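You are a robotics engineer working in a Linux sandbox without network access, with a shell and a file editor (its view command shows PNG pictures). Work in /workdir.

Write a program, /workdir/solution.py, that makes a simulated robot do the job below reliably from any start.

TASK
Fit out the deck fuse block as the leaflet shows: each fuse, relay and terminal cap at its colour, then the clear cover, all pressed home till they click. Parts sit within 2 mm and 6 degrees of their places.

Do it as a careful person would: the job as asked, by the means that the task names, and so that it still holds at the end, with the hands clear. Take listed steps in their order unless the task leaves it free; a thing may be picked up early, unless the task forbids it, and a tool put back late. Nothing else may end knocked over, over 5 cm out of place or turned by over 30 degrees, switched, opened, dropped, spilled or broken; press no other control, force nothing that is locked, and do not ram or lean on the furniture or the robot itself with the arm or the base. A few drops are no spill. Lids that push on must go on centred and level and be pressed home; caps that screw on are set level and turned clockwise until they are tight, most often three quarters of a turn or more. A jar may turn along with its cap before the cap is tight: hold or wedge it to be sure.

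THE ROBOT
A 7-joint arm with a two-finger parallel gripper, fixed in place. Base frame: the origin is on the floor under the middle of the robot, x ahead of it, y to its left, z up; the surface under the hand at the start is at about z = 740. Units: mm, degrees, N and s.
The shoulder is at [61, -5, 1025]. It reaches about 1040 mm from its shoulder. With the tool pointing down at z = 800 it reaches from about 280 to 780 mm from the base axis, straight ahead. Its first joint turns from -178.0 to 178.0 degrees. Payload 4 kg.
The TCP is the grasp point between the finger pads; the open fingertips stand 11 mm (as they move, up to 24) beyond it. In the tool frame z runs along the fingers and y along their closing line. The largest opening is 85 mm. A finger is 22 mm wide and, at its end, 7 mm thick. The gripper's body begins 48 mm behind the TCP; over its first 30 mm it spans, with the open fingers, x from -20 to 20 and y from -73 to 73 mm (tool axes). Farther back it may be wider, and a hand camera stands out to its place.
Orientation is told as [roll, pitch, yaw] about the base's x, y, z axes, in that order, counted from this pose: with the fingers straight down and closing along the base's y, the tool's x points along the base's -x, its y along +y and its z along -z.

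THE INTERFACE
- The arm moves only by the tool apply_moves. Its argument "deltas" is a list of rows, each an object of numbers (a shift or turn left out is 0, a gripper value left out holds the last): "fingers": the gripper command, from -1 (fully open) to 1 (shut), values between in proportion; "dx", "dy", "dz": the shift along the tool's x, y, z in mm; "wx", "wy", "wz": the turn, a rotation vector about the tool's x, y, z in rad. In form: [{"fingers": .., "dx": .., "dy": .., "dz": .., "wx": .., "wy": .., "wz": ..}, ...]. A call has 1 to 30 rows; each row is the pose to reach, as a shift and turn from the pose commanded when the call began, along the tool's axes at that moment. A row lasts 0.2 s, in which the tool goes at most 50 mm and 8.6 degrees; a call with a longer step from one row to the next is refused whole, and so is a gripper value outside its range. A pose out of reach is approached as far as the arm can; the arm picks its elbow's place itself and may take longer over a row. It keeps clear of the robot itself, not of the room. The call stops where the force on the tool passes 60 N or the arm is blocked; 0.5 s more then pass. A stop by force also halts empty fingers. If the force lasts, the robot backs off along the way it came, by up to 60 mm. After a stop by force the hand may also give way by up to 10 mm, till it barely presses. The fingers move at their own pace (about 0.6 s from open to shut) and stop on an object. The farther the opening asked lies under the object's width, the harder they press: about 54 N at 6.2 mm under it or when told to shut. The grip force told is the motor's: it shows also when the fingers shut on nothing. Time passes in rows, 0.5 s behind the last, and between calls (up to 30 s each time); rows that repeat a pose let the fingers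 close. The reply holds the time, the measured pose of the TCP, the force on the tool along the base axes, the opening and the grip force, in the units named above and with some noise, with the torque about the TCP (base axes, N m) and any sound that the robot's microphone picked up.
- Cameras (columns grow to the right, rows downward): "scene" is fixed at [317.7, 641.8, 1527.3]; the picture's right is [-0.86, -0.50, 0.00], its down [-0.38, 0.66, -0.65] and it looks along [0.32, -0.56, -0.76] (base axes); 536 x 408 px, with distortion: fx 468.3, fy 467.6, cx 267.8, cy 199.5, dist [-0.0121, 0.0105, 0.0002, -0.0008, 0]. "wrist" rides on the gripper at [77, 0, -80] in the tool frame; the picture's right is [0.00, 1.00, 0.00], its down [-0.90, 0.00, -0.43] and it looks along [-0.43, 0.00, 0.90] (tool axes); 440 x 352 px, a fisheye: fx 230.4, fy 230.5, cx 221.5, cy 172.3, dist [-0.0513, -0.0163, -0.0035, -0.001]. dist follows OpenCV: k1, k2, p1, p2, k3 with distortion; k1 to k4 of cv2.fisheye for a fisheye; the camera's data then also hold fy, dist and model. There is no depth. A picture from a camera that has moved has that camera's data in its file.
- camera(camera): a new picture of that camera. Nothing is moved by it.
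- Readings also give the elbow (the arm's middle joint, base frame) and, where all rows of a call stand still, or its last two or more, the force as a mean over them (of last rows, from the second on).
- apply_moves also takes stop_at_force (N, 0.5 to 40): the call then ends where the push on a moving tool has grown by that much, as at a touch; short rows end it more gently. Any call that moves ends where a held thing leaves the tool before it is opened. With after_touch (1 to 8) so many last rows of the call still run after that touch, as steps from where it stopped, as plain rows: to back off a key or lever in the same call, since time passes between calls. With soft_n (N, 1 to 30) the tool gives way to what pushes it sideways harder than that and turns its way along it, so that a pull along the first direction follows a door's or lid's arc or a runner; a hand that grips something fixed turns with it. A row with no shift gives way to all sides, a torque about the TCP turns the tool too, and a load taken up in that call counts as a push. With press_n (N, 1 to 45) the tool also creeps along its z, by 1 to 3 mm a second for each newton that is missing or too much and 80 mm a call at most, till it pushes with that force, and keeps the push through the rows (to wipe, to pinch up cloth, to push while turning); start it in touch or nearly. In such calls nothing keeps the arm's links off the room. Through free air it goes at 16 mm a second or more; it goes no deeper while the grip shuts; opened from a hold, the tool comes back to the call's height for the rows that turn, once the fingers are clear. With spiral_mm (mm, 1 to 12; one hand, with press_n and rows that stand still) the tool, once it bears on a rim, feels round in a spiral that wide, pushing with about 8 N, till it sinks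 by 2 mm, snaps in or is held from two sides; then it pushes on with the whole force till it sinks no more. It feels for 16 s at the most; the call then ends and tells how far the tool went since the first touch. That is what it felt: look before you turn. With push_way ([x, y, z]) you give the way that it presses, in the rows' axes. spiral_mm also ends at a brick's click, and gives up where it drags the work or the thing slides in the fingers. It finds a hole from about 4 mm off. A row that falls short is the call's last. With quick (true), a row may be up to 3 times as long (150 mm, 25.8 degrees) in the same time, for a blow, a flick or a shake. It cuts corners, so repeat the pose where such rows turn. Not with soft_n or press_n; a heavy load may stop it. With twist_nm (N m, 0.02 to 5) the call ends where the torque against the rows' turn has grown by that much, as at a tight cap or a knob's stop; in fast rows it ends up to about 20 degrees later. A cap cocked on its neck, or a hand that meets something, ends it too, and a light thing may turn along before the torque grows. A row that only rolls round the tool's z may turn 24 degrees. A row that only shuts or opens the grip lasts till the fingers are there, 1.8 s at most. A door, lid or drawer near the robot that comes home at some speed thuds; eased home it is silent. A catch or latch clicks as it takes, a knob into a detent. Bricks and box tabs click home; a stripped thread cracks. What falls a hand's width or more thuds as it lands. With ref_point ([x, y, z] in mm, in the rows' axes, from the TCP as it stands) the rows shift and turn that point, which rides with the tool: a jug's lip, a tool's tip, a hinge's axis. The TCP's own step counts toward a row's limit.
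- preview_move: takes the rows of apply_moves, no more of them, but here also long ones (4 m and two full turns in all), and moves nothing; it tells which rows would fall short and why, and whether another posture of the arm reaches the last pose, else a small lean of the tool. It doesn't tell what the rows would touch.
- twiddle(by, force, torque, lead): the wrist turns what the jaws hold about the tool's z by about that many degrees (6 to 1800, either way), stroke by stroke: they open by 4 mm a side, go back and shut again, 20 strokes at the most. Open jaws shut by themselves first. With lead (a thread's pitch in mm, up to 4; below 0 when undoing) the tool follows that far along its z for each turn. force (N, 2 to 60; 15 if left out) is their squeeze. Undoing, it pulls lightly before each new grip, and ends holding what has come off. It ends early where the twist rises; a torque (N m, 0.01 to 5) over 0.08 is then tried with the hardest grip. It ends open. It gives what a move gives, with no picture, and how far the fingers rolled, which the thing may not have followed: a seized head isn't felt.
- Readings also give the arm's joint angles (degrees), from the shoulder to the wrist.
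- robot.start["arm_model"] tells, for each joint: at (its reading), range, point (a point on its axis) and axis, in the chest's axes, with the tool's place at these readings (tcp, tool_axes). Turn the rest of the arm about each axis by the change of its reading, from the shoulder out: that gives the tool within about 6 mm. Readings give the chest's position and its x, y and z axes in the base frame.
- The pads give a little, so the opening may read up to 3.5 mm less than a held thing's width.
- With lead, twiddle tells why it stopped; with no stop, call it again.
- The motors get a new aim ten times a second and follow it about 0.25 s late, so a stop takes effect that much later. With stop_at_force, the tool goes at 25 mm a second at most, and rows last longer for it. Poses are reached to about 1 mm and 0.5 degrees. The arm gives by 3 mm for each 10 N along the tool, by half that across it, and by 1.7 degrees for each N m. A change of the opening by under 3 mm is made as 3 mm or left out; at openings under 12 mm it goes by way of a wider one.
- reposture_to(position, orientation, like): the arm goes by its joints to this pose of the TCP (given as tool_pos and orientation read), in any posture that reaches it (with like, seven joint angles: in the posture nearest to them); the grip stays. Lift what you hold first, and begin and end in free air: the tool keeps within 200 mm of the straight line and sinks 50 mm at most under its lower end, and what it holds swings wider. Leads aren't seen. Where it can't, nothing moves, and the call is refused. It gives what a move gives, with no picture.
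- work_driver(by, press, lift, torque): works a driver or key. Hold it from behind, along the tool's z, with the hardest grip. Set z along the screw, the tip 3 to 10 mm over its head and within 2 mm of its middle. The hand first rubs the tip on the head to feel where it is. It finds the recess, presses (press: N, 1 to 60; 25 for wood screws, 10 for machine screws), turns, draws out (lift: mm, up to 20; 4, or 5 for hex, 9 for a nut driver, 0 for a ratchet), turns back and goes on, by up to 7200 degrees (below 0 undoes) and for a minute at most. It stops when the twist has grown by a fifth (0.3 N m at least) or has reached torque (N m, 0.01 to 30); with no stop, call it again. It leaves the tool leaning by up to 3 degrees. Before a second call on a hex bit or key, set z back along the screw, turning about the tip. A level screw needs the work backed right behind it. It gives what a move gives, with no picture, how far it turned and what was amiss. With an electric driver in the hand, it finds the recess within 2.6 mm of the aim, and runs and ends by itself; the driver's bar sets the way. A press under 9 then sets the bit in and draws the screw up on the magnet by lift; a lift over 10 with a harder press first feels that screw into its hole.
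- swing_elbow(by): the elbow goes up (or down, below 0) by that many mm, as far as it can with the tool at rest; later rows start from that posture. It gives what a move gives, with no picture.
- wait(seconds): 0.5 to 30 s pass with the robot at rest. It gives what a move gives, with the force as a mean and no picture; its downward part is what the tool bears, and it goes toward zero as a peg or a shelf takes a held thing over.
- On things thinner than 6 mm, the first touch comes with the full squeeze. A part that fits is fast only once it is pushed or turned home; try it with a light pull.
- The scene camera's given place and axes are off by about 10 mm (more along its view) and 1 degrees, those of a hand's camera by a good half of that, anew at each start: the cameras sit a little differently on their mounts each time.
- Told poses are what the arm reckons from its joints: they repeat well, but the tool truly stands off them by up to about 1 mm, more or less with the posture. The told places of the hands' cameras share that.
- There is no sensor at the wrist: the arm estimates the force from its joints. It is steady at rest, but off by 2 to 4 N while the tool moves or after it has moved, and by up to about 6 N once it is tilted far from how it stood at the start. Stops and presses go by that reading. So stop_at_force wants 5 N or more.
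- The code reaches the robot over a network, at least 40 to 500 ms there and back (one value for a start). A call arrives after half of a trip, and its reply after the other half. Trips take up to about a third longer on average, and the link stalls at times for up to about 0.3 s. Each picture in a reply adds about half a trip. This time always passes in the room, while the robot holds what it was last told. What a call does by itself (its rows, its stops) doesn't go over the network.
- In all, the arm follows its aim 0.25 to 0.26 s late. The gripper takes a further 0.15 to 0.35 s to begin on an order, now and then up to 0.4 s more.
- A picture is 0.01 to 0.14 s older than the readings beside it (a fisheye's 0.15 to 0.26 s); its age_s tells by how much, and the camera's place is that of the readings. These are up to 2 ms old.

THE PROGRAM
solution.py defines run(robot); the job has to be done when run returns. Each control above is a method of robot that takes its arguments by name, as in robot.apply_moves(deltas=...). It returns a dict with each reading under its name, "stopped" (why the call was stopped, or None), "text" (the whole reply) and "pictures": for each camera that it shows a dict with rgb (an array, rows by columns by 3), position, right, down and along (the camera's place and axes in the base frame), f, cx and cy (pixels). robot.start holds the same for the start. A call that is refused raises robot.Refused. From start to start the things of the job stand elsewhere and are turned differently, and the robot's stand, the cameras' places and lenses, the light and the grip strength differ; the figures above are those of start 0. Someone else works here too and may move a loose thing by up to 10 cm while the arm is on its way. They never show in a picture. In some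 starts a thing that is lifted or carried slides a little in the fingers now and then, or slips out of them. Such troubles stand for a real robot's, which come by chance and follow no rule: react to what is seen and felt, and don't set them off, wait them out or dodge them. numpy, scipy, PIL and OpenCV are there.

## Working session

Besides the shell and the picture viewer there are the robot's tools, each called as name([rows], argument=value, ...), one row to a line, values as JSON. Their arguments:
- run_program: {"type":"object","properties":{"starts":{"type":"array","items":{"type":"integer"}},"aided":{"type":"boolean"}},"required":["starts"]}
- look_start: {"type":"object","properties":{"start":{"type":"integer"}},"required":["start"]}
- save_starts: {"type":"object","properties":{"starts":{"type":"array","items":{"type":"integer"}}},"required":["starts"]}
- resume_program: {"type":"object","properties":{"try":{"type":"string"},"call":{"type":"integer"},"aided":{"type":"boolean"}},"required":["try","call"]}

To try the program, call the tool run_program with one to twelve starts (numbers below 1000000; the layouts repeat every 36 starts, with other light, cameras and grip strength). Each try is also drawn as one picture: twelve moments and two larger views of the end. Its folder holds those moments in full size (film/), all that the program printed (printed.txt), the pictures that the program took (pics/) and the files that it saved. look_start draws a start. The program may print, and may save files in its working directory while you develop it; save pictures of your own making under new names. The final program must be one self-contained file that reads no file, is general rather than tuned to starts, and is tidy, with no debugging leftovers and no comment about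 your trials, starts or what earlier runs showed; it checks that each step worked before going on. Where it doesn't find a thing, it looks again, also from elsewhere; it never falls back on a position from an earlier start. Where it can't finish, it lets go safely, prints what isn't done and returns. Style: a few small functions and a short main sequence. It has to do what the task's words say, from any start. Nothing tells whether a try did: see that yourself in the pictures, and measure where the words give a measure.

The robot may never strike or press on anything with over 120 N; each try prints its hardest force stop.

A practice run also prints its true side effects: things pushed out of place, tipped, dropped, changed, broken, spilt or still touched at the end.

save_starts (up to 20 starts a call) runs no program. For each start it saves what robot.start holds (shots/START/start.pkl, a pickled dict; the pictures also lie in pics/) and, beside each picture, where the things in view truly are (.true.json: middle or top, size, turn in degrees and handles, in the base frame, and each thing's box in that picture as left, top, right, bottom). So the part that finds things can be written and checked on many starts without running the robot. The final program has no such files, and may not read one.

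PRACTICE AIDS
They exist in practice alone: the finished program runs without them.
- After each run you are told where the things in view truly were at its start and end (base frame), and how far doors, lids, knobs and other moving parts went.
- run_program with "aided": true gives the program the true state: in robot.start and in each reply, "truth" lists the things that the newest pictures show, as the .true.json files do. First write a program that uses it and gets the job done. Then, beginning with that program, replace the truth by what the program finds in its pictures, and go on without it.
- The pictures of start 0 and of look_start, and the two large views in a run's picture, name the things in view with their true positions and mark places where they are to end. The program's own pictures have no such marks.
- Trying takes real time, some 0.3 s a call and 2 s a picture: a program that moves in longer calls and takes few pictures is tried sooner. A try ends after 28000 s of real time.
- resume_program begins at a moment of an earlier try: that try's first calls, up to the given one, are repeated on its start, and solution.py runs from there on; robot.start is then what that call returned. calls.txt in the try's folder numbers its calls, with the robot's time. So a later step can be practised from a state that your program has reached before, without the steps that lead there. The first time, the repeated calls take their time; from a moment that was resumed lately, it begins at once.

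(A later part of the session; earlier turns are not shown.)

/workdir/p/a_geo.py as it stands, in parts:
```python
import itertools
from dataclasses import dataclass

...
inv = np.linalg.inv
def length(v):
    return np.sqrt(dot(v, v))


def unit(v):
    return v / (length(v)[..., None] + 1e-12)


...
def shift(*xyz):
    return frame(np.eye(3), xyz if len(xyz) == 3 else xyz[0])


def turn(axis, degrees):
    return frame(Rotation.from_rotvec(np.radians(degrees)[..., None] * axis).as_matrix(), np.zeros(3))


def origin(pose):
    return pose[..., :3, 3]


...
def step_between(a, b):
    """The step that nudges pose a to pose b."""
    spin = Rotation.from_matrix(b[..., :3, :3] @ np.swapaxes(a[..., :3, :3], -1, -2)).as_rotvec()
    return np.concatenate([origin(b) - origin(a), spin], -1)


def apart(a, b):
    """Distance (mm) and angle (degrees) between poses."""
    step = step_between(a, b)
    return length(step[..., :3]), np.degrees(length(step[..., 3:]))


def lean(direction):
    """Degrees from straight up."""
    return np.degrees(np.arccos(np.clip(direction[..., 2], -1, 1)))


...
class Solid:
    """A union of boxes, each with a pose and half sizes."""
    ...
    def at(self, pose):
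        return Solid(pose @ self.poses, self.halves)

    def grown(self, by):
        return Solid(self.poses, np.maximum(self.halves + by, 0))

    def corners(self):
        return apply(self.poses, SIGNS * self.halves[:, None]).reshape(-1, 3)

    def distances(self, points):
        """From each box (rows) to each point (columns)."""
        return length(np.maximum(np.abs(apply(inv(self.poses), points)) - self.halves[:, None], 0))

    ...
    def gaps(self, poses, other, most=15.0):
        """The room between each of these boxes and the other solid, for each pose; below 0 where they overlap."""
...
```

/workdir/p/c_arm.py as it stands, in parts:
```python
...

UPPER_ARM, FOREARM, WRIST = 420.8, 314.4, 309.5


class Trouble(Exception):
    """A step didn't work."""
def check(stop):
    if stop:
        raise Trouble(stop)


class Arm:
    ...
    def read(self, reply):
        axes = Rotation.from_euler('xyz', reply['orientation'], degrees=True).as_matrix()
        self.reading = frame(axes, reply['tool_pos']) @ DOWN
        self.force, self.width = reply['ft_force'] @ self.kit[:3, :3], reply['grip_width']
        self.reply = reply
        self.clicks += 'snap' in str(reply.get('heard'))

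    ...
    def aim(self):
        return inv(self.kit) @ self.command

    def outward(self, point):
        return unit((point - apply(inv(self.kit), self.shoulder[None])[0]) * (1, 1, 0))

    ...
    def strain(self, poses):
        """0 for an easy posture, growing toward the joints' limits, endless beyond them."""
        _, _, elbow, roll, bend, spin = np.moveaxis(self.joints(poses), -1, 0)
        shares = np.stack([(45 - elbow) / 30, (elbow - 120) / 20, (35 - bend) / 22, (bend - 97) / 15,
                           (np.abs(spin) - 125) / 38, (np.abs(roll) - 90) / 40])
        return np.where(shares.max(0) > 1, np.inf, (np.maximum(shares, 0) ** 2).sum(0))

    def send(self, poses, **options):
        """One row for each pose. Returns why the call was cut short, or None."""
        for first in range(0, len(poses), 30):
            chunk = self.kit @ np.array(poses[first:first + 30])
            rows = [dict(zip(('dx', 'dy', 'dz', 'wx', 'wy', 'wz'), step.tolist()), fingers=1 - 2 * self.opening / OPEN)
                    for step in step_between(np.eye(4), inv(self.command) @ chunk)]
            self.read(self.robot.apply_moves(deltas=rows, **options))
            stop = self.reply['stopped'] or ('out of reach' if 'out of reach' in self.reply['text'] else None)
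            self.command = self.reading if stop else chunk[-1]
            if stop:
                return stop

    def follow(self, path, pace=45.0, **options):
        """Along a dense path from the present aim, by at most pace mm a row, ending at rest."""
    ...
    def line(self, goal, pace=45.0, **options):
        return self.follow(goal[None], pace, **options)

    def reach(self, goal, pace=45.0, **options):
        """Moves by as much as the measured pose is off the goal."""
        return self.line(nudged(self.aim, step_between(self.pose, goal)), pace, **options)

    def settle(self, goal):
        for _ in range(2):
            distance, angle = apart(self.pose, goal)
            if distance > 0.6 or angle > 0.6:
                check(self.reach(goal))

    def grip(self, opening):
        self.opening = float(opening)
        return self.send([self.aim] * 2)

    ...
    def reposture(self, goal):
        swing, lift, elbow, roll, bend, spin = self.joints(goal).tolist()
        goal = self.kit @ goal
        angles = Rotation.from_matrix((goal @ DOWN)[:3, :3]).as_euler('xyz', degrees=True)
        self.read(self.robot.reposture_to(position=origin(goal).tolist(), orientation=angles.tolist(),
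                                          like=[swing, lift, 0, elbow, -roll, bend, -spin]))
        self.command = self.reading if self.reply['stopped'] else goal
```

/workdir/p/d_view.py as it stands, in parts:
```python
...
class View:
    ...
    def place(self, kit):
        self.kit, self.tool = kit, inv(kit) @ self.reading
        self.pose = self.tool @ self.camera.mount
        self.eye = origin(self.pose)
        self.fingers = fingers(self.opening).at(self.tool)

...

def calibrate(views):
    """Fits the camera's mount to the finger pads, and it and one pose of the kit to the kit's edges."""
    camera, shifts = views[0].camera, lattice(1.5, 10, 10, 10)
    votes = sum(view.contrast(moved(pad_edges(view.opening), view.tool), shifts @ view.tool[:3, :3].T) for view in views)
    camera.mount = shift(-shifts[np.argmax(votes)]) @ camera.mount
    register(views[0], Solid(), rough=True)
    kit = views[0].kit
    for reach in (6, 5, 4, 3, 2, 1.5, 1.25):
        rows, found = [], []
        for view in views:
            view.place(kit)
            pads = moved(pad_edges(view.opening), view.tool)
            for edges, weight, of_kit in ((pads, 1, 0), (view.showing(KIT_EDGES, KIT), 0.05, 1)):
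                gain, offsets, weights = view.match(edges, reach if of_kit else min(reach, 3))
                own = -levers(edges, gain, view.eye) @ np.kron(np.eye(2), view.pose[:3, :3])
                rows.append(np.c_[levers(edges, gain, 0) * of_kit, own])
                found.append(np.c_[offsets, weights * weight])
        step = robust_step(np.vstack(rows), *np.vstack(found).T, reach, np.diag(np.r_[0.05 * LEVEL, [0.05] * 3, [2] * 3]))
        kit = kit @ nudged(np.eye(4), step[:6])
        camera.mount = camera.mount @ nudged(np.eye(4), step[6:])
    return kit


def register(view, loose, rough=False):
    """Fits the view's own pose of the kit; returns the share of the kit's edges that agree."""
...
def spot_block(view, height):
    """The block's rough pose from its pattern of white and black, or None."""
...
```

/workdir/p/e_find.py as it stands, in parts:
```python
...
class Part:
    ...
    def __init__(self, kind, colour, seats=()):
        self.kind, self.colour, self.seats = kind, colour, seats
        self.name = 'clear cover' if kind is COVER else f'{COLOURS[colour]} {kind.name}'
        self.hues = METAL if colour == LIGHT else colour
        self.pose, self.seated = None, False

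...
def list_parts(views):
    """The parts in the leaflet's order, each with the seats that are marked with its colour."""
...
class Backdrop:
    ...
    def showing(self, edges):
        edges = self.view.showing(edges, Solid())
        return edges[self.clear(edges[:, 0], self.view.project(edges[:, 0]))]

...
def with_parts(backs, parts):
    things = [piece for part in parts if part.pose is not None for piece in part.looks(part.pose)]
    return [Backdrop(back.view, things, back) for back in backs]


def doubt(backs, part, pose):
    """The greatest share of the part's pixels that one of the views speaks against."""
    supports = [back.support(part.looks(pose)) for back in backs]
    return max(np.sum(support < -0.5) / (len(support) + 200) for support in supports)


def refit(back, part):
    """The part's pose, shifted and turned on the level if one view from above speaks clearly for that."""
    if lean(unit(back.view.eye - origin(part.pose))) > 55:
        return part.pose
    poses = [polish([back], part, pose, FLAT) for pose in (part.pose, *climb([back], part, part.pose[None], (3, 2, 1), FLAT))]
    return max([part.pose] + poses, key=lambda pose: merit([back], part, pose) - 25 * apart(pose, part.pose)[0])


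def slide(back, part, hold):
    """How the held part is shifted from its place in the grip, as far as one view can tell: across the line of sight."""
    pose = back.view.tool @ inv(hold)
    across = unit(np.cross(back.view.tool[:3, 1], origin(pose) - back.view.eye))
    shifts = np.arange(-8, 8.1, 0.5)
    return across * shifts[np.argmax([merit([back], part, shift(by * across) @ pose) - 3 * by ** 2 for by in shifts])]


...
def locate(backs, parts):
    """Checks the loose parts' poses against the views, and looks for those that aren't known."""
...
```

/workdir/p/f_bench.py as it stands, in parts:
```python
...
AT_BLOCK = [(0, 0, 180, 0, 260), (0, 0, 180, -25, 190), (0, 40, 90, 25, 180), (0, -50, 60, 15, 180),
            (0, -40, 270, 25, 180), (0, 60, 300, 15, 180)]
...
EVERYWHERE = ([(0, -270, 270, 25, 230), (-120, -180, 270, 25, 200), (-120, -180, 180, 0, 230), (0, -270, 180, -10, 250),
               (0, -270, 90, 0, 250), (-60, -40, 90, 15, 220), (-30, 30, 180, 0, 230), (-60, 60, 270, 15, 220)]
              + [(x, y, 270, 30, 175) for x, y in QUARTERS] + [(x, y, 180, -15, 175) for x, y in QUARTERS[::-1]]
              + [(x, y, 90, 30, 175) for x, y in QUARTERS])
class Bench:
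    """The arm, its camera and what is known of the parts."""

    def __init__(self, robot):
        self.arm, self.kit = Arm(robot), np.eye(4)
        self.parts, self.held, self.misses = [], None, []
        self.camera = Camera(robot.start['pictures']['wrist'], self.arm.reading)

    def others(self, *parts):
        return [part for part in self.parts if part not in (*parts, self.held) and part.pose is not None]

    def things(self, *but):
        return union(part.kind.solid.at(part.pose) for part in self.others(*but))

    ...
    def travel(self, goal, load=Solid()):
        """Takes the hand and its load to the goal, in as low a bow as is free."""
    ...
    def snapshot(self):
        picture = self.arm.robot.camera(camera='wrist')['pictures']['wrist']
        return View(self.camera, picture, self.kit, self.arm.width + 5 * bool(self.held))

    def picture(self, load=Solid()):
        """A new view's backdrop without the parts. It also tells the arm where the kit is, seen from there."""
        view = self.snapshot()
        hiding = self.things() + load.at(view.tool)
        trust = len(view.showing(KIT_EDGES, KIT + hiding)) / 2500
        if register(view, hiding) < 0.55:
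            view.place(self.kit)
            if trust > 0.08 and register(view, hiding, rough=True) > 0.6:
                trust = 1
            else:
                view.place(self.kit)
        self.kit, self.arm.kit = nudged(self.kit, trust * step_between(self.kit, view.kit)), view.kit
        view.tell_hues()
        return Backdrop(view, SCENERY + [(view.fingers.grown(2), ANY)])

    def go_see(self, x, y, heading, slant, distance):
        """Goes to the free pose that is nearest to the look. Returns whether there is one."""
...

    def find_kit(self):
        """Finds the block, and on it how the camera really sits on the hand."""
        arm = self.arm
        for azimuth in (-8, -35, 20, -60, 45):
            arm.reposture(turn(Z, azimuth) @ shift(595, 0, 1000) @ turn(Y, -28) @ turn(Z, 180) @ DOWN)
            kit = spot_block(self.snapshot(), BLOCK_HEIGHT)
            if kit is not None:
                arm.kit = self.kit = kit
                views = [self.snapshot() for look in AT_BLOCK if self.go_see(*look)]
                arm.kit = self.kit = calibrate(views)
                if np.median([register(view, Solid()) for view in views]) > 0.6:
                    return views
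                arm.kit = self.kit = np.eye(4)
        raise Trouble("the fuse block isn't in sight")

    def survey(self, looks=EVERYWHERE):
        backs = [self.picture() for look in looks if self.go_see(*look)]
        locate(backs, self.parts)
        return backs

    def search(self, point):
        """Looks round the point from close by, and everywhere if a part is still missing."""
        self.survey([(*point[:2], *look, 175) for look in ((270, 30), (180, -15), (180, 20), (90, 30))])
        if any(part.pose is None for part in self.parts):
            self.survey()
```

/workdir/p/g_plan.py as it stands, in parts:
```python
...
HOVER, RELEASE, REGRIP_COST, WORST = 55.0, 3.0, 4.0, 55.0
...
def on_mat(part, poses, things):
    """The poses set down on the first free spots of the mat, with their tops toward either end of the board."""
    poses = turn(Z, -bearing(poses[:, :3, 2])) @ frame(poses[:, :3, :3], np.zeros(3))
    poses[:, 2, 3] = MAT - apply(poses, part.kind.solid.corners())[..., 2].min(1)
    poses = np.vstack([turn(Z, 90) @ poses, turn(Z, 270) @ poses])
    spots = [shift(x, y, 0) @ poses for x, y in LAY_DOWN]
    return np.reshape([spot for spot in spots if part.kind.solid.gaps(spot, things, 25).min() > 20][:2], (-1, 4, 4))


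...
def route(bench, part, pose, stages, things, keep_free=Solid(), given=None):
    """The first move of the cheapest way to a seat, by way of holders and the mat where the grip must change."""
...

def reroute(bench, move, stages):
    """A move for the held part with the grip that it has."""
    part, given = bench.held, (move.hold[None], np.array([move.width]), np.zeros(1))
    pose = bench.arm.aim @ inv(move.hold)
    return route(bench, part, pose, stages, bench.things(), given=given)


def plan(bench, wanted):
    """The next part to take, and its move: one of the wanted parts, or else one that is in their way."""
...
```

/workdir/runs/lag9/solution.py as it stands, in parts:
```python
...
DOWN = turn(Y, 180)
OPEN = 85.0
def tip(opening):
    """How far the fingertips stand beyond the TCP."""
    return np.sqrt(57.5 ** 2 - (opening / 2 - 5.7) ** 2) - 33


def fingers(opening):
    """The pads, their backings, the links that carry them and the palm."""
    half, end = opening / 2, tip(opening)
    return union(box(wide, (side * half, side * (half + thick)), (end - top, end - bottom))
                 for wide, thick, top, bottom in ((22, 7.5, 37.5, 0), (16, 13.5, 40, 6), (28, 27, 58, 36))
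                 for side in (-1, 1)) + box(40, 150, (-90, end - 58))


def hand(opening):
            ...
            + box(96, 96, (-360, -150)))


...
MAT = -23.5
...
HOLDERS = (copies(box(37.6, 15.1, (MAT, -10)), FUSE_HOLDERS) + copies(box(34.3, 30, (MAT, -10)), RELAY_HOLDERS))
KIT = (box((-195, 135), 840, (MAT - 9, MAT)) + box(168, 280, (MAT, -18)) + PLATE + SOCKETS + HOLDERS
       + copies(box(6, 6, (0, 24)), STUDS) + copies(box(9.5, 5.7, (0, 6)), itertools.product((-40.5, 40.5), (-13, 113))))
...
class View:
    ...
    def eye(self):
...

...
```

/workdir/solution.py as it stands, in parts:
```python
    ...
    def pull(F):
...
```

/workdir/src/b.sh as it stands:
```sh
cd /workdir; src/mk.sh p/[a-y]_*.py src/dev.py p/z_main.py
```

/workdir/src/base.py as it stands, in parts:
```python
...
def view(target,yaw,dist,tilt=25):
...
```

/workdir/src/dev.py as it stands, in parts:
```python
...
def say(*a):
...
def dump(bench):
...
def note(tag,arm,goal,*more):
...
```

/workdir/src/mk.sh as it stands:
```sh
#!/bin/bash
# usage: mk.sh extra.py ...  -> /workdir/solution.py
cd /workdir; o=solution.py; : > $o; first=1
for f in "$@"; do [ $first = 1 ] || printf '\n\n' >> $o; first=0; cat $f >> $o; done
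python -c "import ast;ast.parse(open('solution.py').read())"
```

```bash
cd /workdir; cp -r p src/p_018; cat > p/h_work.py <<'E'
# ---------------------------------------------------------------- handling the parts

# Forces: a touch, a pull that doesn't lift the board, a push that tries a socket, and one that sends anything home.
TOUCH, PULL, GENTLE, FIRM = 8.0, 14.0, 26.0, 52.0
# How far above its place a part first meets it.
ENTRY = {FUSE: 12.5, RELAY: 12.0, CAP: 18.0, COVER: 8.0}
# Where to feel for the opening: along the pads, then across them.
PROBES = np.array([(0, 0), (2.5, 0), (-2.5, 0), (0, 2.2), (0, -2.2), (5, 0), (-5, 0)])


def confirm(bench, part):
    """Looks at the part from where the hand is and sets its pose right. Returns how far off it was."""
    back, = with_parts([bench.picture()], bench.others(part))
    before, part.pose = part.pose, refit(back, part)
    say('confirm', step_between(before, part.pose)[[0, 1, 5]] * (1, 1, 57.3), doubt([back], part, part.pose))
    if doubt([back], part, part.pose) > 0.3:
        raise Trouble(f"the {part.name} isn't where it was")
    return apart(before, part.pose)


def work_loose(arm, part, idle):
    """Frees a part whose blade is wedged askew in a holder's slot: twists it to and fro under a light pull."""
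    way, centre = np.sign(part.pose[0, 0] * part.pose[1, 0]), shift(origin(part.pose))
    twists = centre @ turn(Z, way * np.array([0, 35, 8, 35, 8, 35, 0])) @ inv(centre)
    for _ in range(15 * (HOLDERS.distances(origin(centre)[None]).min() < 25)):
        check(arm.follow(twists @ shift(0, 0, GIVE * (PULL + 3 - (idle - arm.force)[2])) @ arm.aim))
        note('loosen', arm, centre)
        if (idle - arm.force)[2] < 4:
            return
    raise Trouble(f'the {part.name} is stuck')


def lift(bench, part):
    """Draws the gripped part out of where it is."""
    arm, idle = bench.arm, bench.arm.force
    out = shift(20 * (part.pose[:3, 2] if part.pose[2, 2] > 0.9 else Z)) @ arm.aim
    path = np.array([out, shift(20 * Z) @ out])
    stop = arm.follow(path, 4, stop_at_force=PULL)
    note('lifted', arm, path[1], stop)
    if stop and arm.width > 5:
        work_loose(arm, part, idle)
        stop = arm.line(path[1], 4, stop_at_force=PULL)
    check(stop)
    bench.held, part.pressed = part, False
    check_grip(bench)


def take(bench, part, move):
    """Grips the part and lifts it, unless it turns out to lie so that another grip may be better."""
    arm = bench.arm
    arm.opening = move.width + 2 * move.slack
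    bench.travel(part.pose @ move.hold @ shift(0, 0, -HOVER))
    distance, angle = confirm(bench, part)
    if distance > 2.5 or angle > 8 and part.kind is not CAP:
        return False
    tool = part.pose @ move.hold
    bench.misses.append(tool)
    check(arm.reach(tool @ shift(0, 0, -26), 8))
    arm.settle(tool @ shift(0, 0, -26))
    stop = arm.reach(tool, 5, stop_at_force=TOUCH)
    note('at', arm, tool, stop)
    if apart(arm.pose, tool)[0] > 2.5:
        raise Trouble(f'the fingers met something at the {part.name}')
    move.hold = inv(part.pose) @ arm.pose
    arm.grip(0)
    note('shut', arm, tool)
    if not (15 < arm.width if move.stage == 3 else -3.5 < arm.width - move.width < 2.5):
        raise Trouble(f"the {part.name} isn't between the fingers")
    lift(bench, part)
    bench.misses.pop()
    return True


def check_grip(bench):
    if bench.arm.width < 5:
        raise Trouble(f'the {bench.held.name} has left the fingers')


def let_go(bench, pose):
    arm = bench.arm
    bench.held.pose, bench.held = pose, None
    arm.grip(arm.width + 2 * RELEASE)
    check(arm.line(arm.aim @ shift(0, 0, -HOVER), 10))


def press(arm, tool, idle, most):
    """Pushes down toward the tool pose ever harder, till a click. Returns how far above that pose it got."""
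    relaxed, clicks, way = arm.aim, arm.clicks, Z + SPREAD * arm.outward(origin(tool))
    for _ in range(14):
        missing, off = most - (arm.force - idle)[2], origin(arm.pose) - origin(tool)
        if arm.clicks > clicks or missing < 2 or length(off[:2]) > 3 or off[2] < -3:
            break
        stop = arm.line(shift(-GIVE * min(missing, 12) * way) @ arm.aim, 4)
        note('press', arm, tool, arm.clicks, *[stop] * bool(stop))
        if stop:
            break
    height = arm.above(tool)
    check(arm.line(relaxed, 8))
    return height


def enter(bench, part, move):
    """Feels for the socket or holder with the held part. Returns the tool's pose for it and the force at rest."""
    arm, along = bench.arm, unit(np.cross(bench.arm.aim[:3, 1], Z))
    for probe in PROBES:
        tool = shift(probe @ [along, np.cross(Z, along)]) @ move.target @ move.hold
        over = shift(0, 0, ENTRY[part.kind] + 6) @ tool
        check(arm.reach(over, 8))
        arm.settle(over)
        idle = arm.force
        note('above', arm, over, probe)
        check(arm.reach(shift(0, 0, 2) @ tool, 4))
        note('down', arm, tool, arm.clicks)
        check_grip(bench)
        height = arm.above(tool)
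        if height < ENTRY[part.kind] - 4 or press(arm, tool, idle, GENTLE) < height - 2:
            return tool, idle
        check(arm.line(over, 8))
    raise Trouble(f"the {part.name} doesn't go in")


def put(bench, part, move):
    """Takes the held part to its target; in a seat it is pressed home."""
    arm, tool, load = bench.arm, move.target @ move.hold, part.kind.solid.at(inv(move.hold))
    bench.travel(shift(0, 0, HOVER) @ tool, load)
    check_grip(bench)
    back = bench.picture(load)
    back.view.extra = part.name, move.hold, move.stage
    clicks = arm.clicks
    if move.stage > 1:
        check(arm.reach(shift(0, 0, 20) @ tool, 10))
        stop = arm.reach(shift(0, 0, -1) @ tool, 4, stop_at_force=TOUCH)
        note('down', arm, tool, stop)
    else:
        tool, idle = enter(bench, part, move)
        if move.stage == 0 and arm.clicks == clicks:
            press(arm, tool, idle, FIRM)
    part.seated = move.stage == 0 and arm.clicks > clicks
    let_go(bench, move.target)
    if move.stage == 2:
        confirm(bench, part)
    elif move.stage == 3:
        part.pose, bench.upset = None, origin(move.target)


def seat_under(part):
    """The seat that the part already stands in, or None."""
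    for seat in part.seats:
        off = origin(part.pose) - origin(seat)
        if length(off[:2]) < 3 and off[2] < ENTRY[part.kind] - 2 and abs(part.pose[2, 2]) > 0.95:
            return seat


def press_on_top(bench, part, seat):
    """Presses a part home with the shut fingertips."""
    arm, part.pressed = bench.arm, True
    top = origin(seat) + Z * part.kind.body.grown(0.3).corners()[:, 2].max()
    tools = np.array([shift(top) @ turn(np.cross(arm.outward(top), Z), out) @ turn(Z, heading) @ DOWN
                      for out in (0, 10, 20) for heading in (180, 90, 270)])
    tool = tools[np.argmin(arm.strain(shift(0, 0, HOVER) @ tools) + lean(-tools[:, :3, 2]) / 20)] @ shift(0, 0, -tip(0))
    tool = shift(0, 0, top[2] - fingers(0).at(tool).corners()[:, 2].min()) @ tool
    bench.travel(shift(0, 0, 35) @ tool)
    arm.grip(0)
    arm.settle(shift(0, 0, 35) @ tool)
    idle, clicks = arm.force, arm.clicks
    check(arm.reach(tool, 4))
    note('top', arm, tool, arm.clicks)
    height = 0 if arm.clicks > clicks else press(arm, tool, idle, FIRM)
    if arm.clicks > clicks or abs(height) < 1.5 and arm.strongest > FIRM - 10:
        part.pose, part.seated = seat, True
    check(arm.line(shift(0, 0, HOVER) @ arm.aim, 10))
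    if not part.seated:
        raise Trouble(f"the {part.name} doesn't click home")


def ways_out(part, move):
    """Grips and stages to try when a move has failed; a relay's blades may stand crosswise to how they seemed."""
    crosswise = [(turn(Z, 90) @ move.hold, move.stage)] if part.kind is RELAY and move.stage < 2 else []
    return crosswise + [(move.hold, stage) for stage in range(move.stage + 1, 4)]


def recover(bench, move):
    """Sets down what the hand still holds, and takes the open hand out of the way."""
    arm = bench.arm
    for hold, stage in ways_out(bench.held, move) if bench.held else []:
        if not bench.held or arm.width < 5 or arm.line(shift(0, 0, 25) @ arm.pose, 4, stop_at_force=PULL):
            break
        other = reroute(bench, hold, move.width, stage)
        say('way out', stage, other.cost)
        if other.hold is not None:
            with contextlib.suppress(Trouble):
                put(bench, bench.held, other)
    if bench.held:
        bench.held.pose, bench.held = None, None
        if arm.width > 5:
            arm.line(shift(0, 0, MAT - arm.pose[2, 3]) @ arm.pose, 5, stop_at_force=TOUCH)
    if arm.opening == 0:
        arm.grip(min(arm.width + 2 * RELEASE, OPEN))
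    arm.line(arm.pose @ shift(0, 0, -30), 10)
    bench.upset = origin(arm.pose @ shift(0, 0, 60))


def fit_out(bench, wanted):
    """Seats parts of one sort, looking again after any trouble."""
    for _ in range(20):
        left, move = [part for part in wanted if not part.seated], None
        if not left:
            return
        try:
            known = bench.look_for(left)
            standing = [part for part in known if not part.pressed and seat_under(part) is not None]
            if standing:
                say('\n== on top', standing[0].name)
                press_on_top(bench, standing[0], seat_under(standing[0]))
                continue
            part, move = plan(bench, known)
            say('\n==', part.name, origin(part.pose).round(), 'st', move.stage, 'cost', round(move.cost), 'w', move.width, move.slack, 'sl', round(lean(-(part.pose @ move.hold)[:3, 2])), round(lean(-(move.target @ move.hold)[:3, 2])), origin(move.target).round(), 't', round(bench.arm.reply['time_s']), 'pic', len(_LOG))
            if take(bench, part, move):
                put(bench, part, move)
        except Trouble as trouble:
            say('TROUBLE', trouble)
            recover(bench, move)
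    raise Trouble(f"the {wanted[0].name} can't be seated")
E
python - <<'E'
import re
def sub(f,a,b):
    s=open(f).read(); assert s.count(a)==1,(f,a,s.count(a)); open(f,'w').write(s.replace(a,b))
sub('p/a_geo.py','import itertools\n','import contextlib\nimport itertools\n')
s=open('p/e_find.py').read(); i=s.index('def slide('); j=s.index('SPOTS =')
open('p/e_find.py','w').write(s[:i]+s[j:])
sub('p/e_find.py',"self.pose, self.seated = None, False","self.pose, self.pressed, self.seated = None, False, False")
sub('p/c_arm.py',"UPPER_ARM, FOREARM, WRIST = 420.8, 314.4, 309.5\n","UPPER_ARM, FOREARM, WRIST = 420.8, 314.4, 309.5\n# The arm gives by at least so many mm for each newton of an upward load, and by this share of that toward its base.\nGIVE, SPREAD = 0.6, 0.33\n")
sub('p/c_arm.py',"    def outward(self, point):","    def above(self, pose):\n        return self.pose[2, 3] - pose[2, 3]\n\n    def outward(self, point):")
sub('p/c_arm.py',"""            self.read(self.robot.apply_moves(deltas=rows, **options))
            stop = self.reply['stopped'] or ('out of reach' if 'out of reach' in self.reply['text'] else None)
            self.command = self.reading if stop else chunk[-1]
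            if stop:
                return stop
""","""            stop = self.call(self.robot.apply_moves, chunk[-1], deltas=rows, **options)
            if stop:
                return stop
""")
sub('p/c_arm.py',"""    def send(self, poses, **options):
        \"\"\"One row for each pose. Returns why the call was cut short, or None.\"\"\"
""","""    def call(self, control, goal, **arguments):
        \"\"\"Returns why the call was refused or cut short, or None.\"\"\"
        try:
            self.read(control(**arguments))
        except self.robot.Refused as refusal:
            return str(refusal)
        stop = self.reply['stopped'] or ('out of reach' if 'out of reach' in self.reply['text'] else None)
        self.command = self.reading if stop else goal
        return stop

    def send(self, poses, **options):
        \"\"\"One row for each pose.\"\"\"
""")
sub('p/c_arm.py',"""        self.read(self.robot.reposture_to(position=origin(goal).tolist(), orientation=angles.tolist(),
                                          like=[swing, lift, 0, elbow, -roll, bend, -spin]))
        self.command = self.reading if self.reply['stopped'] else goal""","""        return self.call(self.robot.reposture_to, goal, position=origin(goal).tolist(), orientation=angles.tolist(),
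                         like=[swing, lift, 0, elbow, -roll, bend, -spin])""")
sub('p/g_plan.py','''def reroute(bench, move, stages):
    """A move for the held part with the grip that it has."""
    part, given = bench.held, (move.hold[None], np.array([move.width]), np.zeros(1))
    pose = bench.arm.aim @ inv(move.hold)
    return route(bench, part, pose, stages, bench.things(), given=given)
''','''def reroute(bench, hold, width, stage):
    """A move for the held part with the grip that it has."""
    given = hold[None], np.array([width]), np.zeros(1)
    return route(bench, bench.held, bench.arm.aim @ inv(hold), [stage], bench.things(), given=given)
''')
sub('p/f_bench.py',"""        self.parts, self.held, self.misses = [], None, []
""","""        self.parts, self.held, self.misses = [], None, []
        self.lost, self.upset = True, None
""")
sub('p/f_bench.py','''    """The arm, its camera and what is known of the parts."""''','''    """The arm, its camera, what is known of the kit and the parts, and where something may have been upset."""''')
sub('p/f_bench.py',"""        if register(view, hiding) < 0.55:
            view.place(self.kit)
            if trust > 0.08 and register(view, hiding, rough=True) > 0.6:
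                trust = 1
            else:
                view.place(self.kit)
""","""        if register(view, hiding) < 0.6:
            view.place(self.kit)
            agreeing = register(view, hiding, rough=True) if trust > 0.06 else 0.55
            say('rough', trust, agreeing)
            if agreeing > 0.6:
                trust = 1
            elif agreeing > 0.45:
                view.place(self.kit)
            else:
                self.lost = True
                raise Trouble("the board isn't where it was")
""")
s=open('p/f_bench.py').read(); i=s.index('    def find_kit')
open('p/f_bench.py','w').write(s[:i]+'''    def find_kit(self):
        """Finds the block, and on it how the camera really sits on the hand."""
        arm = self.arm
        for azimuth in (-8, -35, 20, -60, 45):
            arm.kit = self.kit = np.eye(4)
            arm.reposture(turn(Z, azimuth) @ shift(595, 0, 1000) @ turn(Y, -28) @ turn(Z, 180) @ DOWN)
            kit = spot_block(self.snapshot(), BLOCK_HEIGHT)
            if kit is not None:
                arm.kit = self.kit = kit
                views = [self.snapshot() for look in AT_BLOCK if self.go_see(*look)]
                arm.kit = self.kit = calibrate(views, self.things())
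                if np.median([register(view, self.things()) for view in views]) > 0.6:
                    self.lost = False
                    return views
        raise Trouble("the fuse block isn't in sight")

    def survey(self, looks=EVERYWHERE):
        locate([self.picture() for look in looks if self.go_see(*look)], self.parts)
        say('missing', [p.name for p in self.parts if p.pose is None], round(self.arm.reply['time_s']))

    def look_for(self, wanted):
        """Looks again wherever something is in doubt. Returns those of the wanted parts that are found."""
        if self.lost:
            self.arm.line(shift(0, 0, 100) @ self.arm.aim, 20)
            self.find_kit()
        missing = wanted
        if self.upset is not None:
            self.survey([(*self.upset[:2], *look, 175) for look in ((270, 30), (180, -15), (180, 20), (90, 30))])
            self.upset, missing = None, self.parts
        if any(part.pose is None for part in missing):
            self.survey()
        if all(part.pose is None for part in wanted):
            raise Trouble(f"the {wanted[0].name} isn't in sight")
        return [part for part in wanted if part.pose is not None]
''')
sub('p/d_view.py','def calibrate(views):','def calibrate(views, loose):')
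sub('p/d_view.py','register(views[0], Solid(), rough=True)','register(views[0], loose, rough=True)')
sub('p/d_view.py','(view.showing(KIT_EDGES, KIT), 0.05, 1)','(view.showing(KIT_EDGES, KIT + loose), 0.05, 1)')
sub('p/h_work.py',"abs(height) < 1.5 and arm.strongest > FIRM - 10:","abs(height) < 1.5:")
E
cat > p/z_main.py <<'E'
def run(robot):
    bench = Bench(robot)
    try:
        bench.parts = list_parts(bench.find_kit())
        bench.survey()
        for _, wanted in itertools.groupby(bench.parts, lambda part: part.name):
            fit_out(bench, list(wanted))
        print('All parts have clicked home.')
    except Trouble as trouble:
        print(f'Stopped: {trouble}. Not seated:', ', '.join(part.name for part in bench.parts if not part.seated) or 'all')
    finally:
        bench.arm.line(shift(0, 0, 80) @ bench.arm.aim)
        bench.snapshot()
        dump(bench)
E
bash src/b.sh; python -m pyflakes solution.py 2>/dev/null | head
```

```text
(no output)
```

```bash
cd /workdir; cat > src/ed.py <<'E'
def sub(f,a,b):
    f='/workdir/p/'+f; s=open(f).read(); assert s.count(a)==1,(f,a,s.count(a)); open(f,'w').write(s.replace(a,b))
E
cd src; python - <<'E'
from ed import sub
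sub('h_work.py',"    if stop and arm.width > 5:\n","    if 'force' in str(stop):\n")
sub('h_work.py',"""        if not bench.held or arm.width < 5 or arm.line(shift(0, 0, 25) @ arm.pose, 4, stop_at_force=PULL):
            break
""","""        if not bench.held or 'force' in str(arm.line(shift(0, 0, 25) @ arm.pose, 4, stop_at_force=PULL)) or arm.width < 5:
            break
""")
sub('g_plan.py',"part.kind.solid.gaps(spot, things, 25).min() > 20","part.kind.solid.gaps(spot, things + FIXTURES, 25).min() > 20")
E
bash b.sh
```

```text
(no output)
```

run_program(starts=[50,71,45,41,55,57], aided=true)

```text
start 50: the program ran to its end; ended at 2027 s after 1159 calls; force stops 0; side effects: none; picture: runs/023_start50/film.png
truly, at the start (base frame, mm): blue maxi fuse middle [577.0, 74.0, 753.0], turned -61.0 degrees; blue maxi fuse middle [671.0, 104.0, 767.0], turned 51.0 degrees; yellow maxi fuse middle [606.0, 303.0, 753.0], turned 119.0 degrees; yellow maxi fuse middle [682.0, 278.0, 753.0], turned 2.0 degrees; orange maxi fuse middle [577.0, 176.0, 753.0], turned 140.0 degrees; orange maxi fuse middle [680.0, 160.0, 768.0], turned -90.0 degrees; green maxi fuse middle [588.0, 255.0, 753.0], turned 10.0 degrees; green maxi fuse middle [680.0, 194.0, 767.0], turned -90.0 degrees; red maxi fuse middle [610.0, 122.0, 767.0], turned -90.0 degrees; red maxi fuse middle [685.0, 141.0, 762.0], turned 90.0 degrees; black plug-in relay middle [741.0, 242.0, 763.0], turned -57.0 degrees; grey plug-in relay middle [770.0, 153.0, 769.0], turned -90.0 degrees; black plug-in relay middle [802.0, 71.0, 763.0], turned 30.0 degrees; red terminal cap middle [609.0, -282.0, 761.0], turned 99.0 degrees; black terminal cap middle [593.0, -434.0, 761.0],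 turned 103.0 degrees; clear fuse cover middle [789.0, -340.0, 780.0], turned -105.0 degrees
truly, at the end (base frame, mm): blue maxi fuse middle [752.0, -6.0, 791.0], turned -90.0 degrees; blue maxi fuse middle [703.0, -134.0, 777.0], turned 26.0 degrees; yellow maxi fuse middle [752.0, -31.0, 791.0], turned 90.0 degrees; yellow maxi fuse middle [700.0, -56.0, 791.0], turned -90.0 degrees; orange maxi fuse middle [752.0, -56.0, 791.0], turned -90.0 degrees; orange maxi fuse middle [700.0, -106.0, 791.0], turned -90.0 degrees; green maxi fuse middle [752.0, -81.0, 791.0], turned 90.0 degrees; green maxi fuse middle [700.0, -6.0, 791.0], turned -90.0 degrees; red maxi fuse middle [700.0, -31.0, 791.0], turned -90.0 degrees; red maxi fuse middle [752.0, -106.0, 791.0], turned -90.0 degrees; black plug-in relay middle [772.0, -161.0, 794.0], turned -90.0 degrees; grey plug-in relay middle [726.0, -161.0, 794.0], turned -90.0 degrees; black plug-in relay middle [680.0, -161.0, 794.0], turned -90.0 degrees; red terminal cap middle [758.0, -212.0, 792.0], turned 88.0 degrees; black terminal cap middle [694.0, -212.0, 792.0], turned 52.0 degrees; clear fuse cover middle [727.0, -54.0, 809.0], turned -89.0 degrees
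Stopped: the clear cover can't be seated. Not seated: clear cover

start 71: the program ran to its end; ended at 1143 s after 599 calls; force stops 0; side effects: none; picture: runs/023_start71/film.png
truly, at the start (base frame, mm): blue maxi fuse middle [470.0, 80.0, 753.0], turned -71.0 degrees; blue maxi fuse middle [580.0, 86.0, 767.0], turned -90.0 degrees; yellow maxi fuse middle [513.0, 214.0, 767.0], turned -131.0 degrees; yellow maxi fuse middle [580.0, 232.0, 768.0], turned -90.0 degrees; orange maxi fuse middle [510.0, 158.0, 767.0], turned -90.0 degrees; orange maxi fuse middle [621.0, 202.0, 753.0], turned 14.0 degrees; green maxi fuse middle [550.0, 286.0, 753.0], turned 56.0 degrees; green maxi fuse middle [568.0, 213.0, 762.0], turned -91.0 degrees; red maxi fuse middle [510.0, 122.0, 767.0], turned -90.0 degrees; red maxi fuse middle [580.0, 122.0, 767.0], turned -90.0 degrees; black plug-in relay middle [709.0, 218.0, 763.0], turned 1.0 degrees; grey plug-in relay middle [670.0, 153.0, 769.0], turned -90.0 degrees; black plug-in relay middle [630.0, 102.0, 763.0], turned 65.0 degrees; red terminal cap middle [519.0, -281.0, 761.0], turned 115.0 degrees; black terminal cap middle [543.0, -396.0, 761.0], turned 127.0 degrees; clear fuse cover middle [635.0, -365.0, 780.0], turned -90.0 degrees
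truly, at the end (base frame, mm): blue maxi fuse middle [600.0, -80.0, 791.0], turned 90.0 degrees; blue maxi fuse middle [652.0, -5.0, 791.0], turned -90.0 degrees; yellow maxi fuse middle [652.0, -30.0, 791.0], turned -90.0 degrees; yellow maxi fuse middle [600.0, -55.0, 792.0], turned -90.0 degrees; orange maxi fuse middle [652.0, -55.0, 791.0], turned -90.0 degrees; orange maxi fuse middle [600.0, -105.0, 791.0], turned 90.0 degrees; green maxi fuse middle [652.0, -80.0, 791.0], turned -90.0 degrees; green maxi fuse middle [600.0, -5.0, 791.0], turned 90.0 degrees; red maxi fuse middle [600.0, -30.0, 791.0], turned 90.0 degrees; red maxi fuse middle [652.0, -105.0, 791.0], turned 90.0 degrees; black plug-in relay middle [580.0, -160.0, 794.0], turned -90.0 degrees; grey plug-in relay middle [626.0, -160.0, 794.0], turned -90.0 degrees; black plug-in relay middle [672.0, -160.0, 794.0], turned -90.0 degrees; red terminal cap middle [658.0, -211.0, 792.0], turned -128.0 degrees; black terminal cap middle [594.0, -211.0, 792.0], turned -144.0 degrees; clear fuse cover middle [626.0, -55.0, 804.0], turned -90.0 degrees
All parts have clicked home.

start 45: the program ran to its end; ended at 953 s after 451 calls; force stops 0; side effects: none; picture: runs/023_start45/film.png
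truly, at the start (base frame, mm): blue maxi fuse middle [467.0, 82.0, 753.0], turned -108.0 degrees; blue maxi fuse middle [580.0, 86.0, 767.0], turned -90.0 degrees; yellow maxi fuse middle [537.0, 261.0, 753.0], turned -144.0 degrees; yellow maxi fuse middle [580.0, 230.0, 767.0], turned -90.0 degrees; orange maxi fuse middle [510.0, 158.0, 767.0], turned -90.0 degrees; orange maxi fuse middle [580.0, 158.0, 767.0], turned -90.0 degrees; green maxi fuse middle [545.0, 185.0, 761.0], turned 124.0 degrees; green maxi fuse middle [588.0, 272.0, 753.0], turned 19.0 degrees; red maxi fuse middle [510.0, 122.0, 767.0], turned -90.0 degrees; red maxi fuse middle [580.0, 122.0, 767.0], turned -90.0 degrees; black plug-in relay middle [640.0, 299.0, 763.0], turned 4.0 degrees; grey plug-in relay middle [670.0, 153.0, 769.0], turned -90.0 degrees; black plug-in relay middle [648.0, 82.0, 770.0], turned 136.0 degrees; red terminal cap middle [541.0, -287.0, 761.0], turned -57.0 degrees; black terminal cap middle [553.0, -391.0, 761.0], turned -85.0 degrees; clear fuse cover middle [685.0, -395.0, 780.0], turned -72.0 degrees
truly, at the end (base frame, mm): blue maxi fuse middle [599.0, -80.0, 791.0], turned -90.0 degrees; blue maxi fuse middle [651.0, -5.0, 791.0], turned -90.0 degrees; yellow maxi fuse middle [599.0, -42.0, 790.0], turned 90.0 degrees; yellow maxi fuse middle [651.0, -30.0, 791.0], turned -90.0 degrees; orange maxi fuse middle [510.0, 158.0, 767.0], turned -90.0 degrees; orange maxi fuse middle [580.0, 158.0, 767.0], turned -90.0 degrees; green maxi fuse middle [547.0, 185.0, 759.0], turned 164.0 degrees; green maxi fuse middle [587.0, 273.0, 753.0], turned 3.0 degrees; red maxi fuse middle [510.0, 122.0, 767.0], turned -90.0 degrees; red maxi fuse middle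 [580.0, 122.0, 767.0], turned -90.0 degrees; black plug-in relay middle [640.0, 299.0, 763.0], turned 4.0 degrees; grey plug-in relay middle [670.0, 153.0, 769.0], turned -90.0 degrees; black plug-in relay middle [648.0, 81.0, 769.0], turned 136.0 degrees; red terminal cap middle [541.0, -287.0, 761.0], turned -57.0 degrees; black terminal cap middle [553.0, -391.0, 761.0], turned -85.0 degrees; clear fuse cover middle [685.0, -395.0, 780.0], turned -72.0 degrees
Stopped: the yellow fuse can't be seated. Not seated: yellow fuse, orange fuse, orange fuse, green fuse, green fuse, red fuse, red fuse, grey relay, black relay, black relay, black cap, red cap, clear cover

start 41: the program ran to its end; ended at 959 s after 490 calls; force stops 0; side effects: none; picture: runs/023_start41/film.png
truly, at the start (base frame, mm): blue maxi fuse middle [480.0, 12.0, 753.0], turned -19.0 degrees; blue maxi fuse middle [580.0, 36.0, 767.0], turned -90.0 degrees; yellow maxi fuse middle [510.0, 180.0, 767.0], turned -90.0 degrees; yellow maxi fuse middle [580.0, 180.0, 767.0], turned -90.0 degrees; orange maxi fuse middle [510.0, 108.0, 767.0], turned -90.0 degrees; orange maxi fuse middle [580.0, 108.0, 767.0], turned -90.0 degrees; green maxi fuse middle [510.0, 144.0, 767.0], turned -90.0 degrees; green maxi fuse middle [580.0, 144.0, 767.0], turned -90.0 degrees; red maxi fuse middle [511.0, -45.0, 753.0], turned 99.0 degrees; red maxi fuse middle [580.0, 72.0, 767.0], turned -90.0 degrees; black plug-in relay middle [670.0, 165.0, 769.0], turned -90.0 degrees; grey plug-in relay middle [708.0, 102.0, 763.0], turned 7.0 degrees; black plug-in relay middle [670.0, 41.0, 769.0], turned -90.0 degrees; red terminal cap middle [531.0, -387.0, 761.0], turned -52.0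 degrees; black terminal cap middle [532.0, -454.0, 761.0], turned -96.0 degrees; clear fuse cover middle [685.0, -457.0, 780.0], turned -134.0 degrees
truly, at the end (base frame, mm): blue maxi fuse middle [651.0, -55.0, 791.0], turned -90.0 degrees; blue maxi fuse middle [600.0, -130.0, 791.0], turned -90.0 degrees; yellow maxi fuse middle [652.0, -80.0, 791.0], turned 90.0 degrees; yellow maxi fuse middle [599.0, -105.0, 791.0], turned -90.0 degrees; orange maxi fuse middle [651.0, -105.0, 791.0], turned -90.0 degrees; orange maxi fuse middle [599.0, -155.0, 791.0], turned 90.0 degrees; green maxi fuse middle [600.0, -55.0, 791.0], turned -90.0 degrees; green maxi fuse middle [652.0, -130.0, 791.0], turned -90.0 degrees; red maxi fuse middle [599.0, -80.0, 791.0], turned 90.0 degrees; red maxi fuse middle [652.0, -155.0, 791.0], turned -90.0 degrees; black plug-in relay middle [580.0, -210.0, 794.0], turned -90.0 degrees; grey plug-in relay middle [626.0, -210.0, 794.0], turned 90.0 degrees; black plug-in relay middle [672.0, -210.0, 794.0], turned -90.0 degrees; red terminal cap middle [657.0, -261.0, 792.0], turned 6.0 degrees; black terminal cap middle [593.0, -261.0, 792.0], turned 112.0 degrees; clear fuse cover middle [625.0, -105.0, 804.0], turned -90.0 degrees
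All parts have clicked home.

start 55: the program ran to its end; ended at 983 s after 500 calls; force stops 0; side effects: none; picture: runs/023_start55/film.png
truly, at the start (base frame, mm): blue maxi fuse middle [477.0, -64.0, 753.0], turned -44.0 degrees; blue maxi fuse middle [580.0, 36.0, 767.0], turned -90.0 degrees; yellow maxi fuse middle [510.0, 180.0, 767.0], turned -90.0 degrees; yellow maxi fuse middle [554.0, 207.0, 753.0], turned 72.0 degrees; orange maxi fuse middle [510.0, 108.0, 767.0], turned -90.0 degrees; orange maxi fuse middle [580.0, 108.0, 767.0], turned -90.0 degrees; green maxi fuse middle [510.0, 144.0, 767.0], turned -90.0 degrees; green maxi fuse middle [580.0, 144.0, 767.0], turned -90.0 degrees; red maxi fuse middle [526.0, 10.0, 753.0], turned 90.0 degrees; red maxi fuse middle [580.0, 72.0, 767.0], turned -90.0 degrees; black plug-in relay middle [670.0, 165.0, 769.0], turned -90.0 degrees; grey plug-in relay middle [670.0, 103.0, 769.0], turned -90.0 degrees; black plug-in relay middle [632.0, 23.0, 763.0], turned 154.0 degrees; red terminal cap middle [480.0, -348.0, 761.0], turned 14.0 degrees; black terminal cap middle [536.0, -418.0, 761.0], turned 72.0 degrees; clear fuse cover middle [646.0, -483.0, 780.0], turned -68.0 degrees
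truly, at the end (base frame, mm): blue maxi fuse middle [649.0, -54.0, 791.0], turned 90.0 degrees; blue maxi fuse middle [598.0, -130.0, 791.0], turned -90.0 degrees; yellow maxi fuse middle [598.0, -105.0, 791.0], turned -90.0 degrees; yellow maxi fuse middle [650.0, -79.0, 792.0], turned -90.0 degrees; orange maxi fuse middle [650.0, -104.0, 791.0], turned -90.0 degrees; orange maxi fuse middle [598.0, -155.0, 791.0], turned 90.0 degrees; green maxi fuse middle [597.0, -55.0, 791.0], turned -90.0 degrees; green maxi fuse middle [650.0, -129.0, 791.0], turned -90.0 degrees; red maxi fuse middle [597.0, -80.0, 791.0], turned -90.0 degrees; red maxi fuse middle [650.0, -154.0, 791.0], turned -90.0 degrees; black plug-in relay middle [578.0, -210.0, 794.0], turned -90.0 degrees; grey plug-in relay middle [625.0, -209.0, 794.0], turned -90.0 degrees; black plug-in relay middle [671.0, -209.0, 794.0], turned -90.0 degrees; red terminal cap middle [657.0, -260.0, 792.0], turned 49.0 degrees; black terminal cap middle [593.0, -261.0, 792.0], turned -146.0 degrees; clear fuse cover middle [624.0, -105.0, 805.0], turned -90.0 degrees
All parts have clicked home.

start 57: the program ran to its end; ended at 1069 s after 564 calls; force stops 0; side effects: none; picture: runs/023_start57/film.png
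truly, at the start (base frame, mm): blue maxi fuse middle [580.0, -37.0, 753.0], turned 171.0 degrees; blue maxi fuse middle [654.0, -36.0, 753.0], turned 151.0 degrees; yellow maxi fuse middle [585.0, 214.0, 753.0], turned 89.0 degrees; yellow maxi fuse middle [624.0, 205.0, 753.0], turned 66.0 degrees; orange maxi fuse middle [560.0, 58.0, 767.0], turned -90.0 degrees; orange maxi fuse middle [630.0, 58.0, 767.0], turned -90.0 degrees; green maxi fuse middle [544.0, 163.0, 753.0], turned 128.0 degrees; green maxi fuse middle [630.0, 94.0, 767.0], turned -90.0 degrees; red maxi fuse middle [525.0, 24.0, 753.0], turned -77.0 degrees; red maxi fuse middle [630.0, 22.0, 767.0], turned -90.0 degrees; black plug-in relay middle [702.0, 145.0, 763.0], turned 15.0 degrees; grey plug-in relay middle [720.0, 53.0, 769.0], turned -90.0 degrees; black plug-in relay middle [720.0, -9.0, 769.0], turned -90.0 degrees; red terminal cap middle [530.0, -310.0, 761.0], turned 47.0 degrees; black terminal cap middle [601.0, -460.0, 761.0], turned 141.0 degrees; clear fuse cover middle [685.0, -465.0, 780.0], turned -90.0 degrees
truly, at the end (base frame, mm): blue maxi fuse middle [649.0, -180.0, 791.0], turned -90.0 degrees; blue maxi fuse middle [701.0, -105.0, 791.0], turned -90.0 degrees; yellow maxi fuse middle [650.0, -155.0, 791.0], turned 90.0 degrees; yellow maxi fuse middle [701.0, -130.0, 791.0], turned 90.0 degrees; orange maxi fuse middle [702.0, -155.0, 791.0], turned 90.0 degrees; orange maxi fuse middle [649.0, -205.0, 791.0], turned 90.0 degrees; green maxi fuse middle [701.0, -180.0, 792.0], turned -90.0 degrees; green maxi fuse middle [649.0, -105.0, 791.0], turned -90.0 degrees; red maxi fuse middle [701.0, -205.0, 791.0], turned 90.0 degrees; red maxi fuse middle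 [649.0, -130.0, 791.0], turned -90.0 degrees; black plug-in relay middle [721.0, -260.0, 794.0], turned -90.0 degrees; grey plug-in relay middle [675.0, -260.0, 794.0], turned -90.0 degrees; black plug-in relay middle [629.0, -260.0, 794.0], turned -90.0 degrees; red terminal cap middle [707.0, -311.0, 792.0], turned 43.0 degrees; black terminal cap middle [643.0, -311.0, 792.0], turned 53.0 degrees; clear fuse cover middle [675.0, -155.0, 804.0], turned -90.0 degrees
All parts have clicked home.
```

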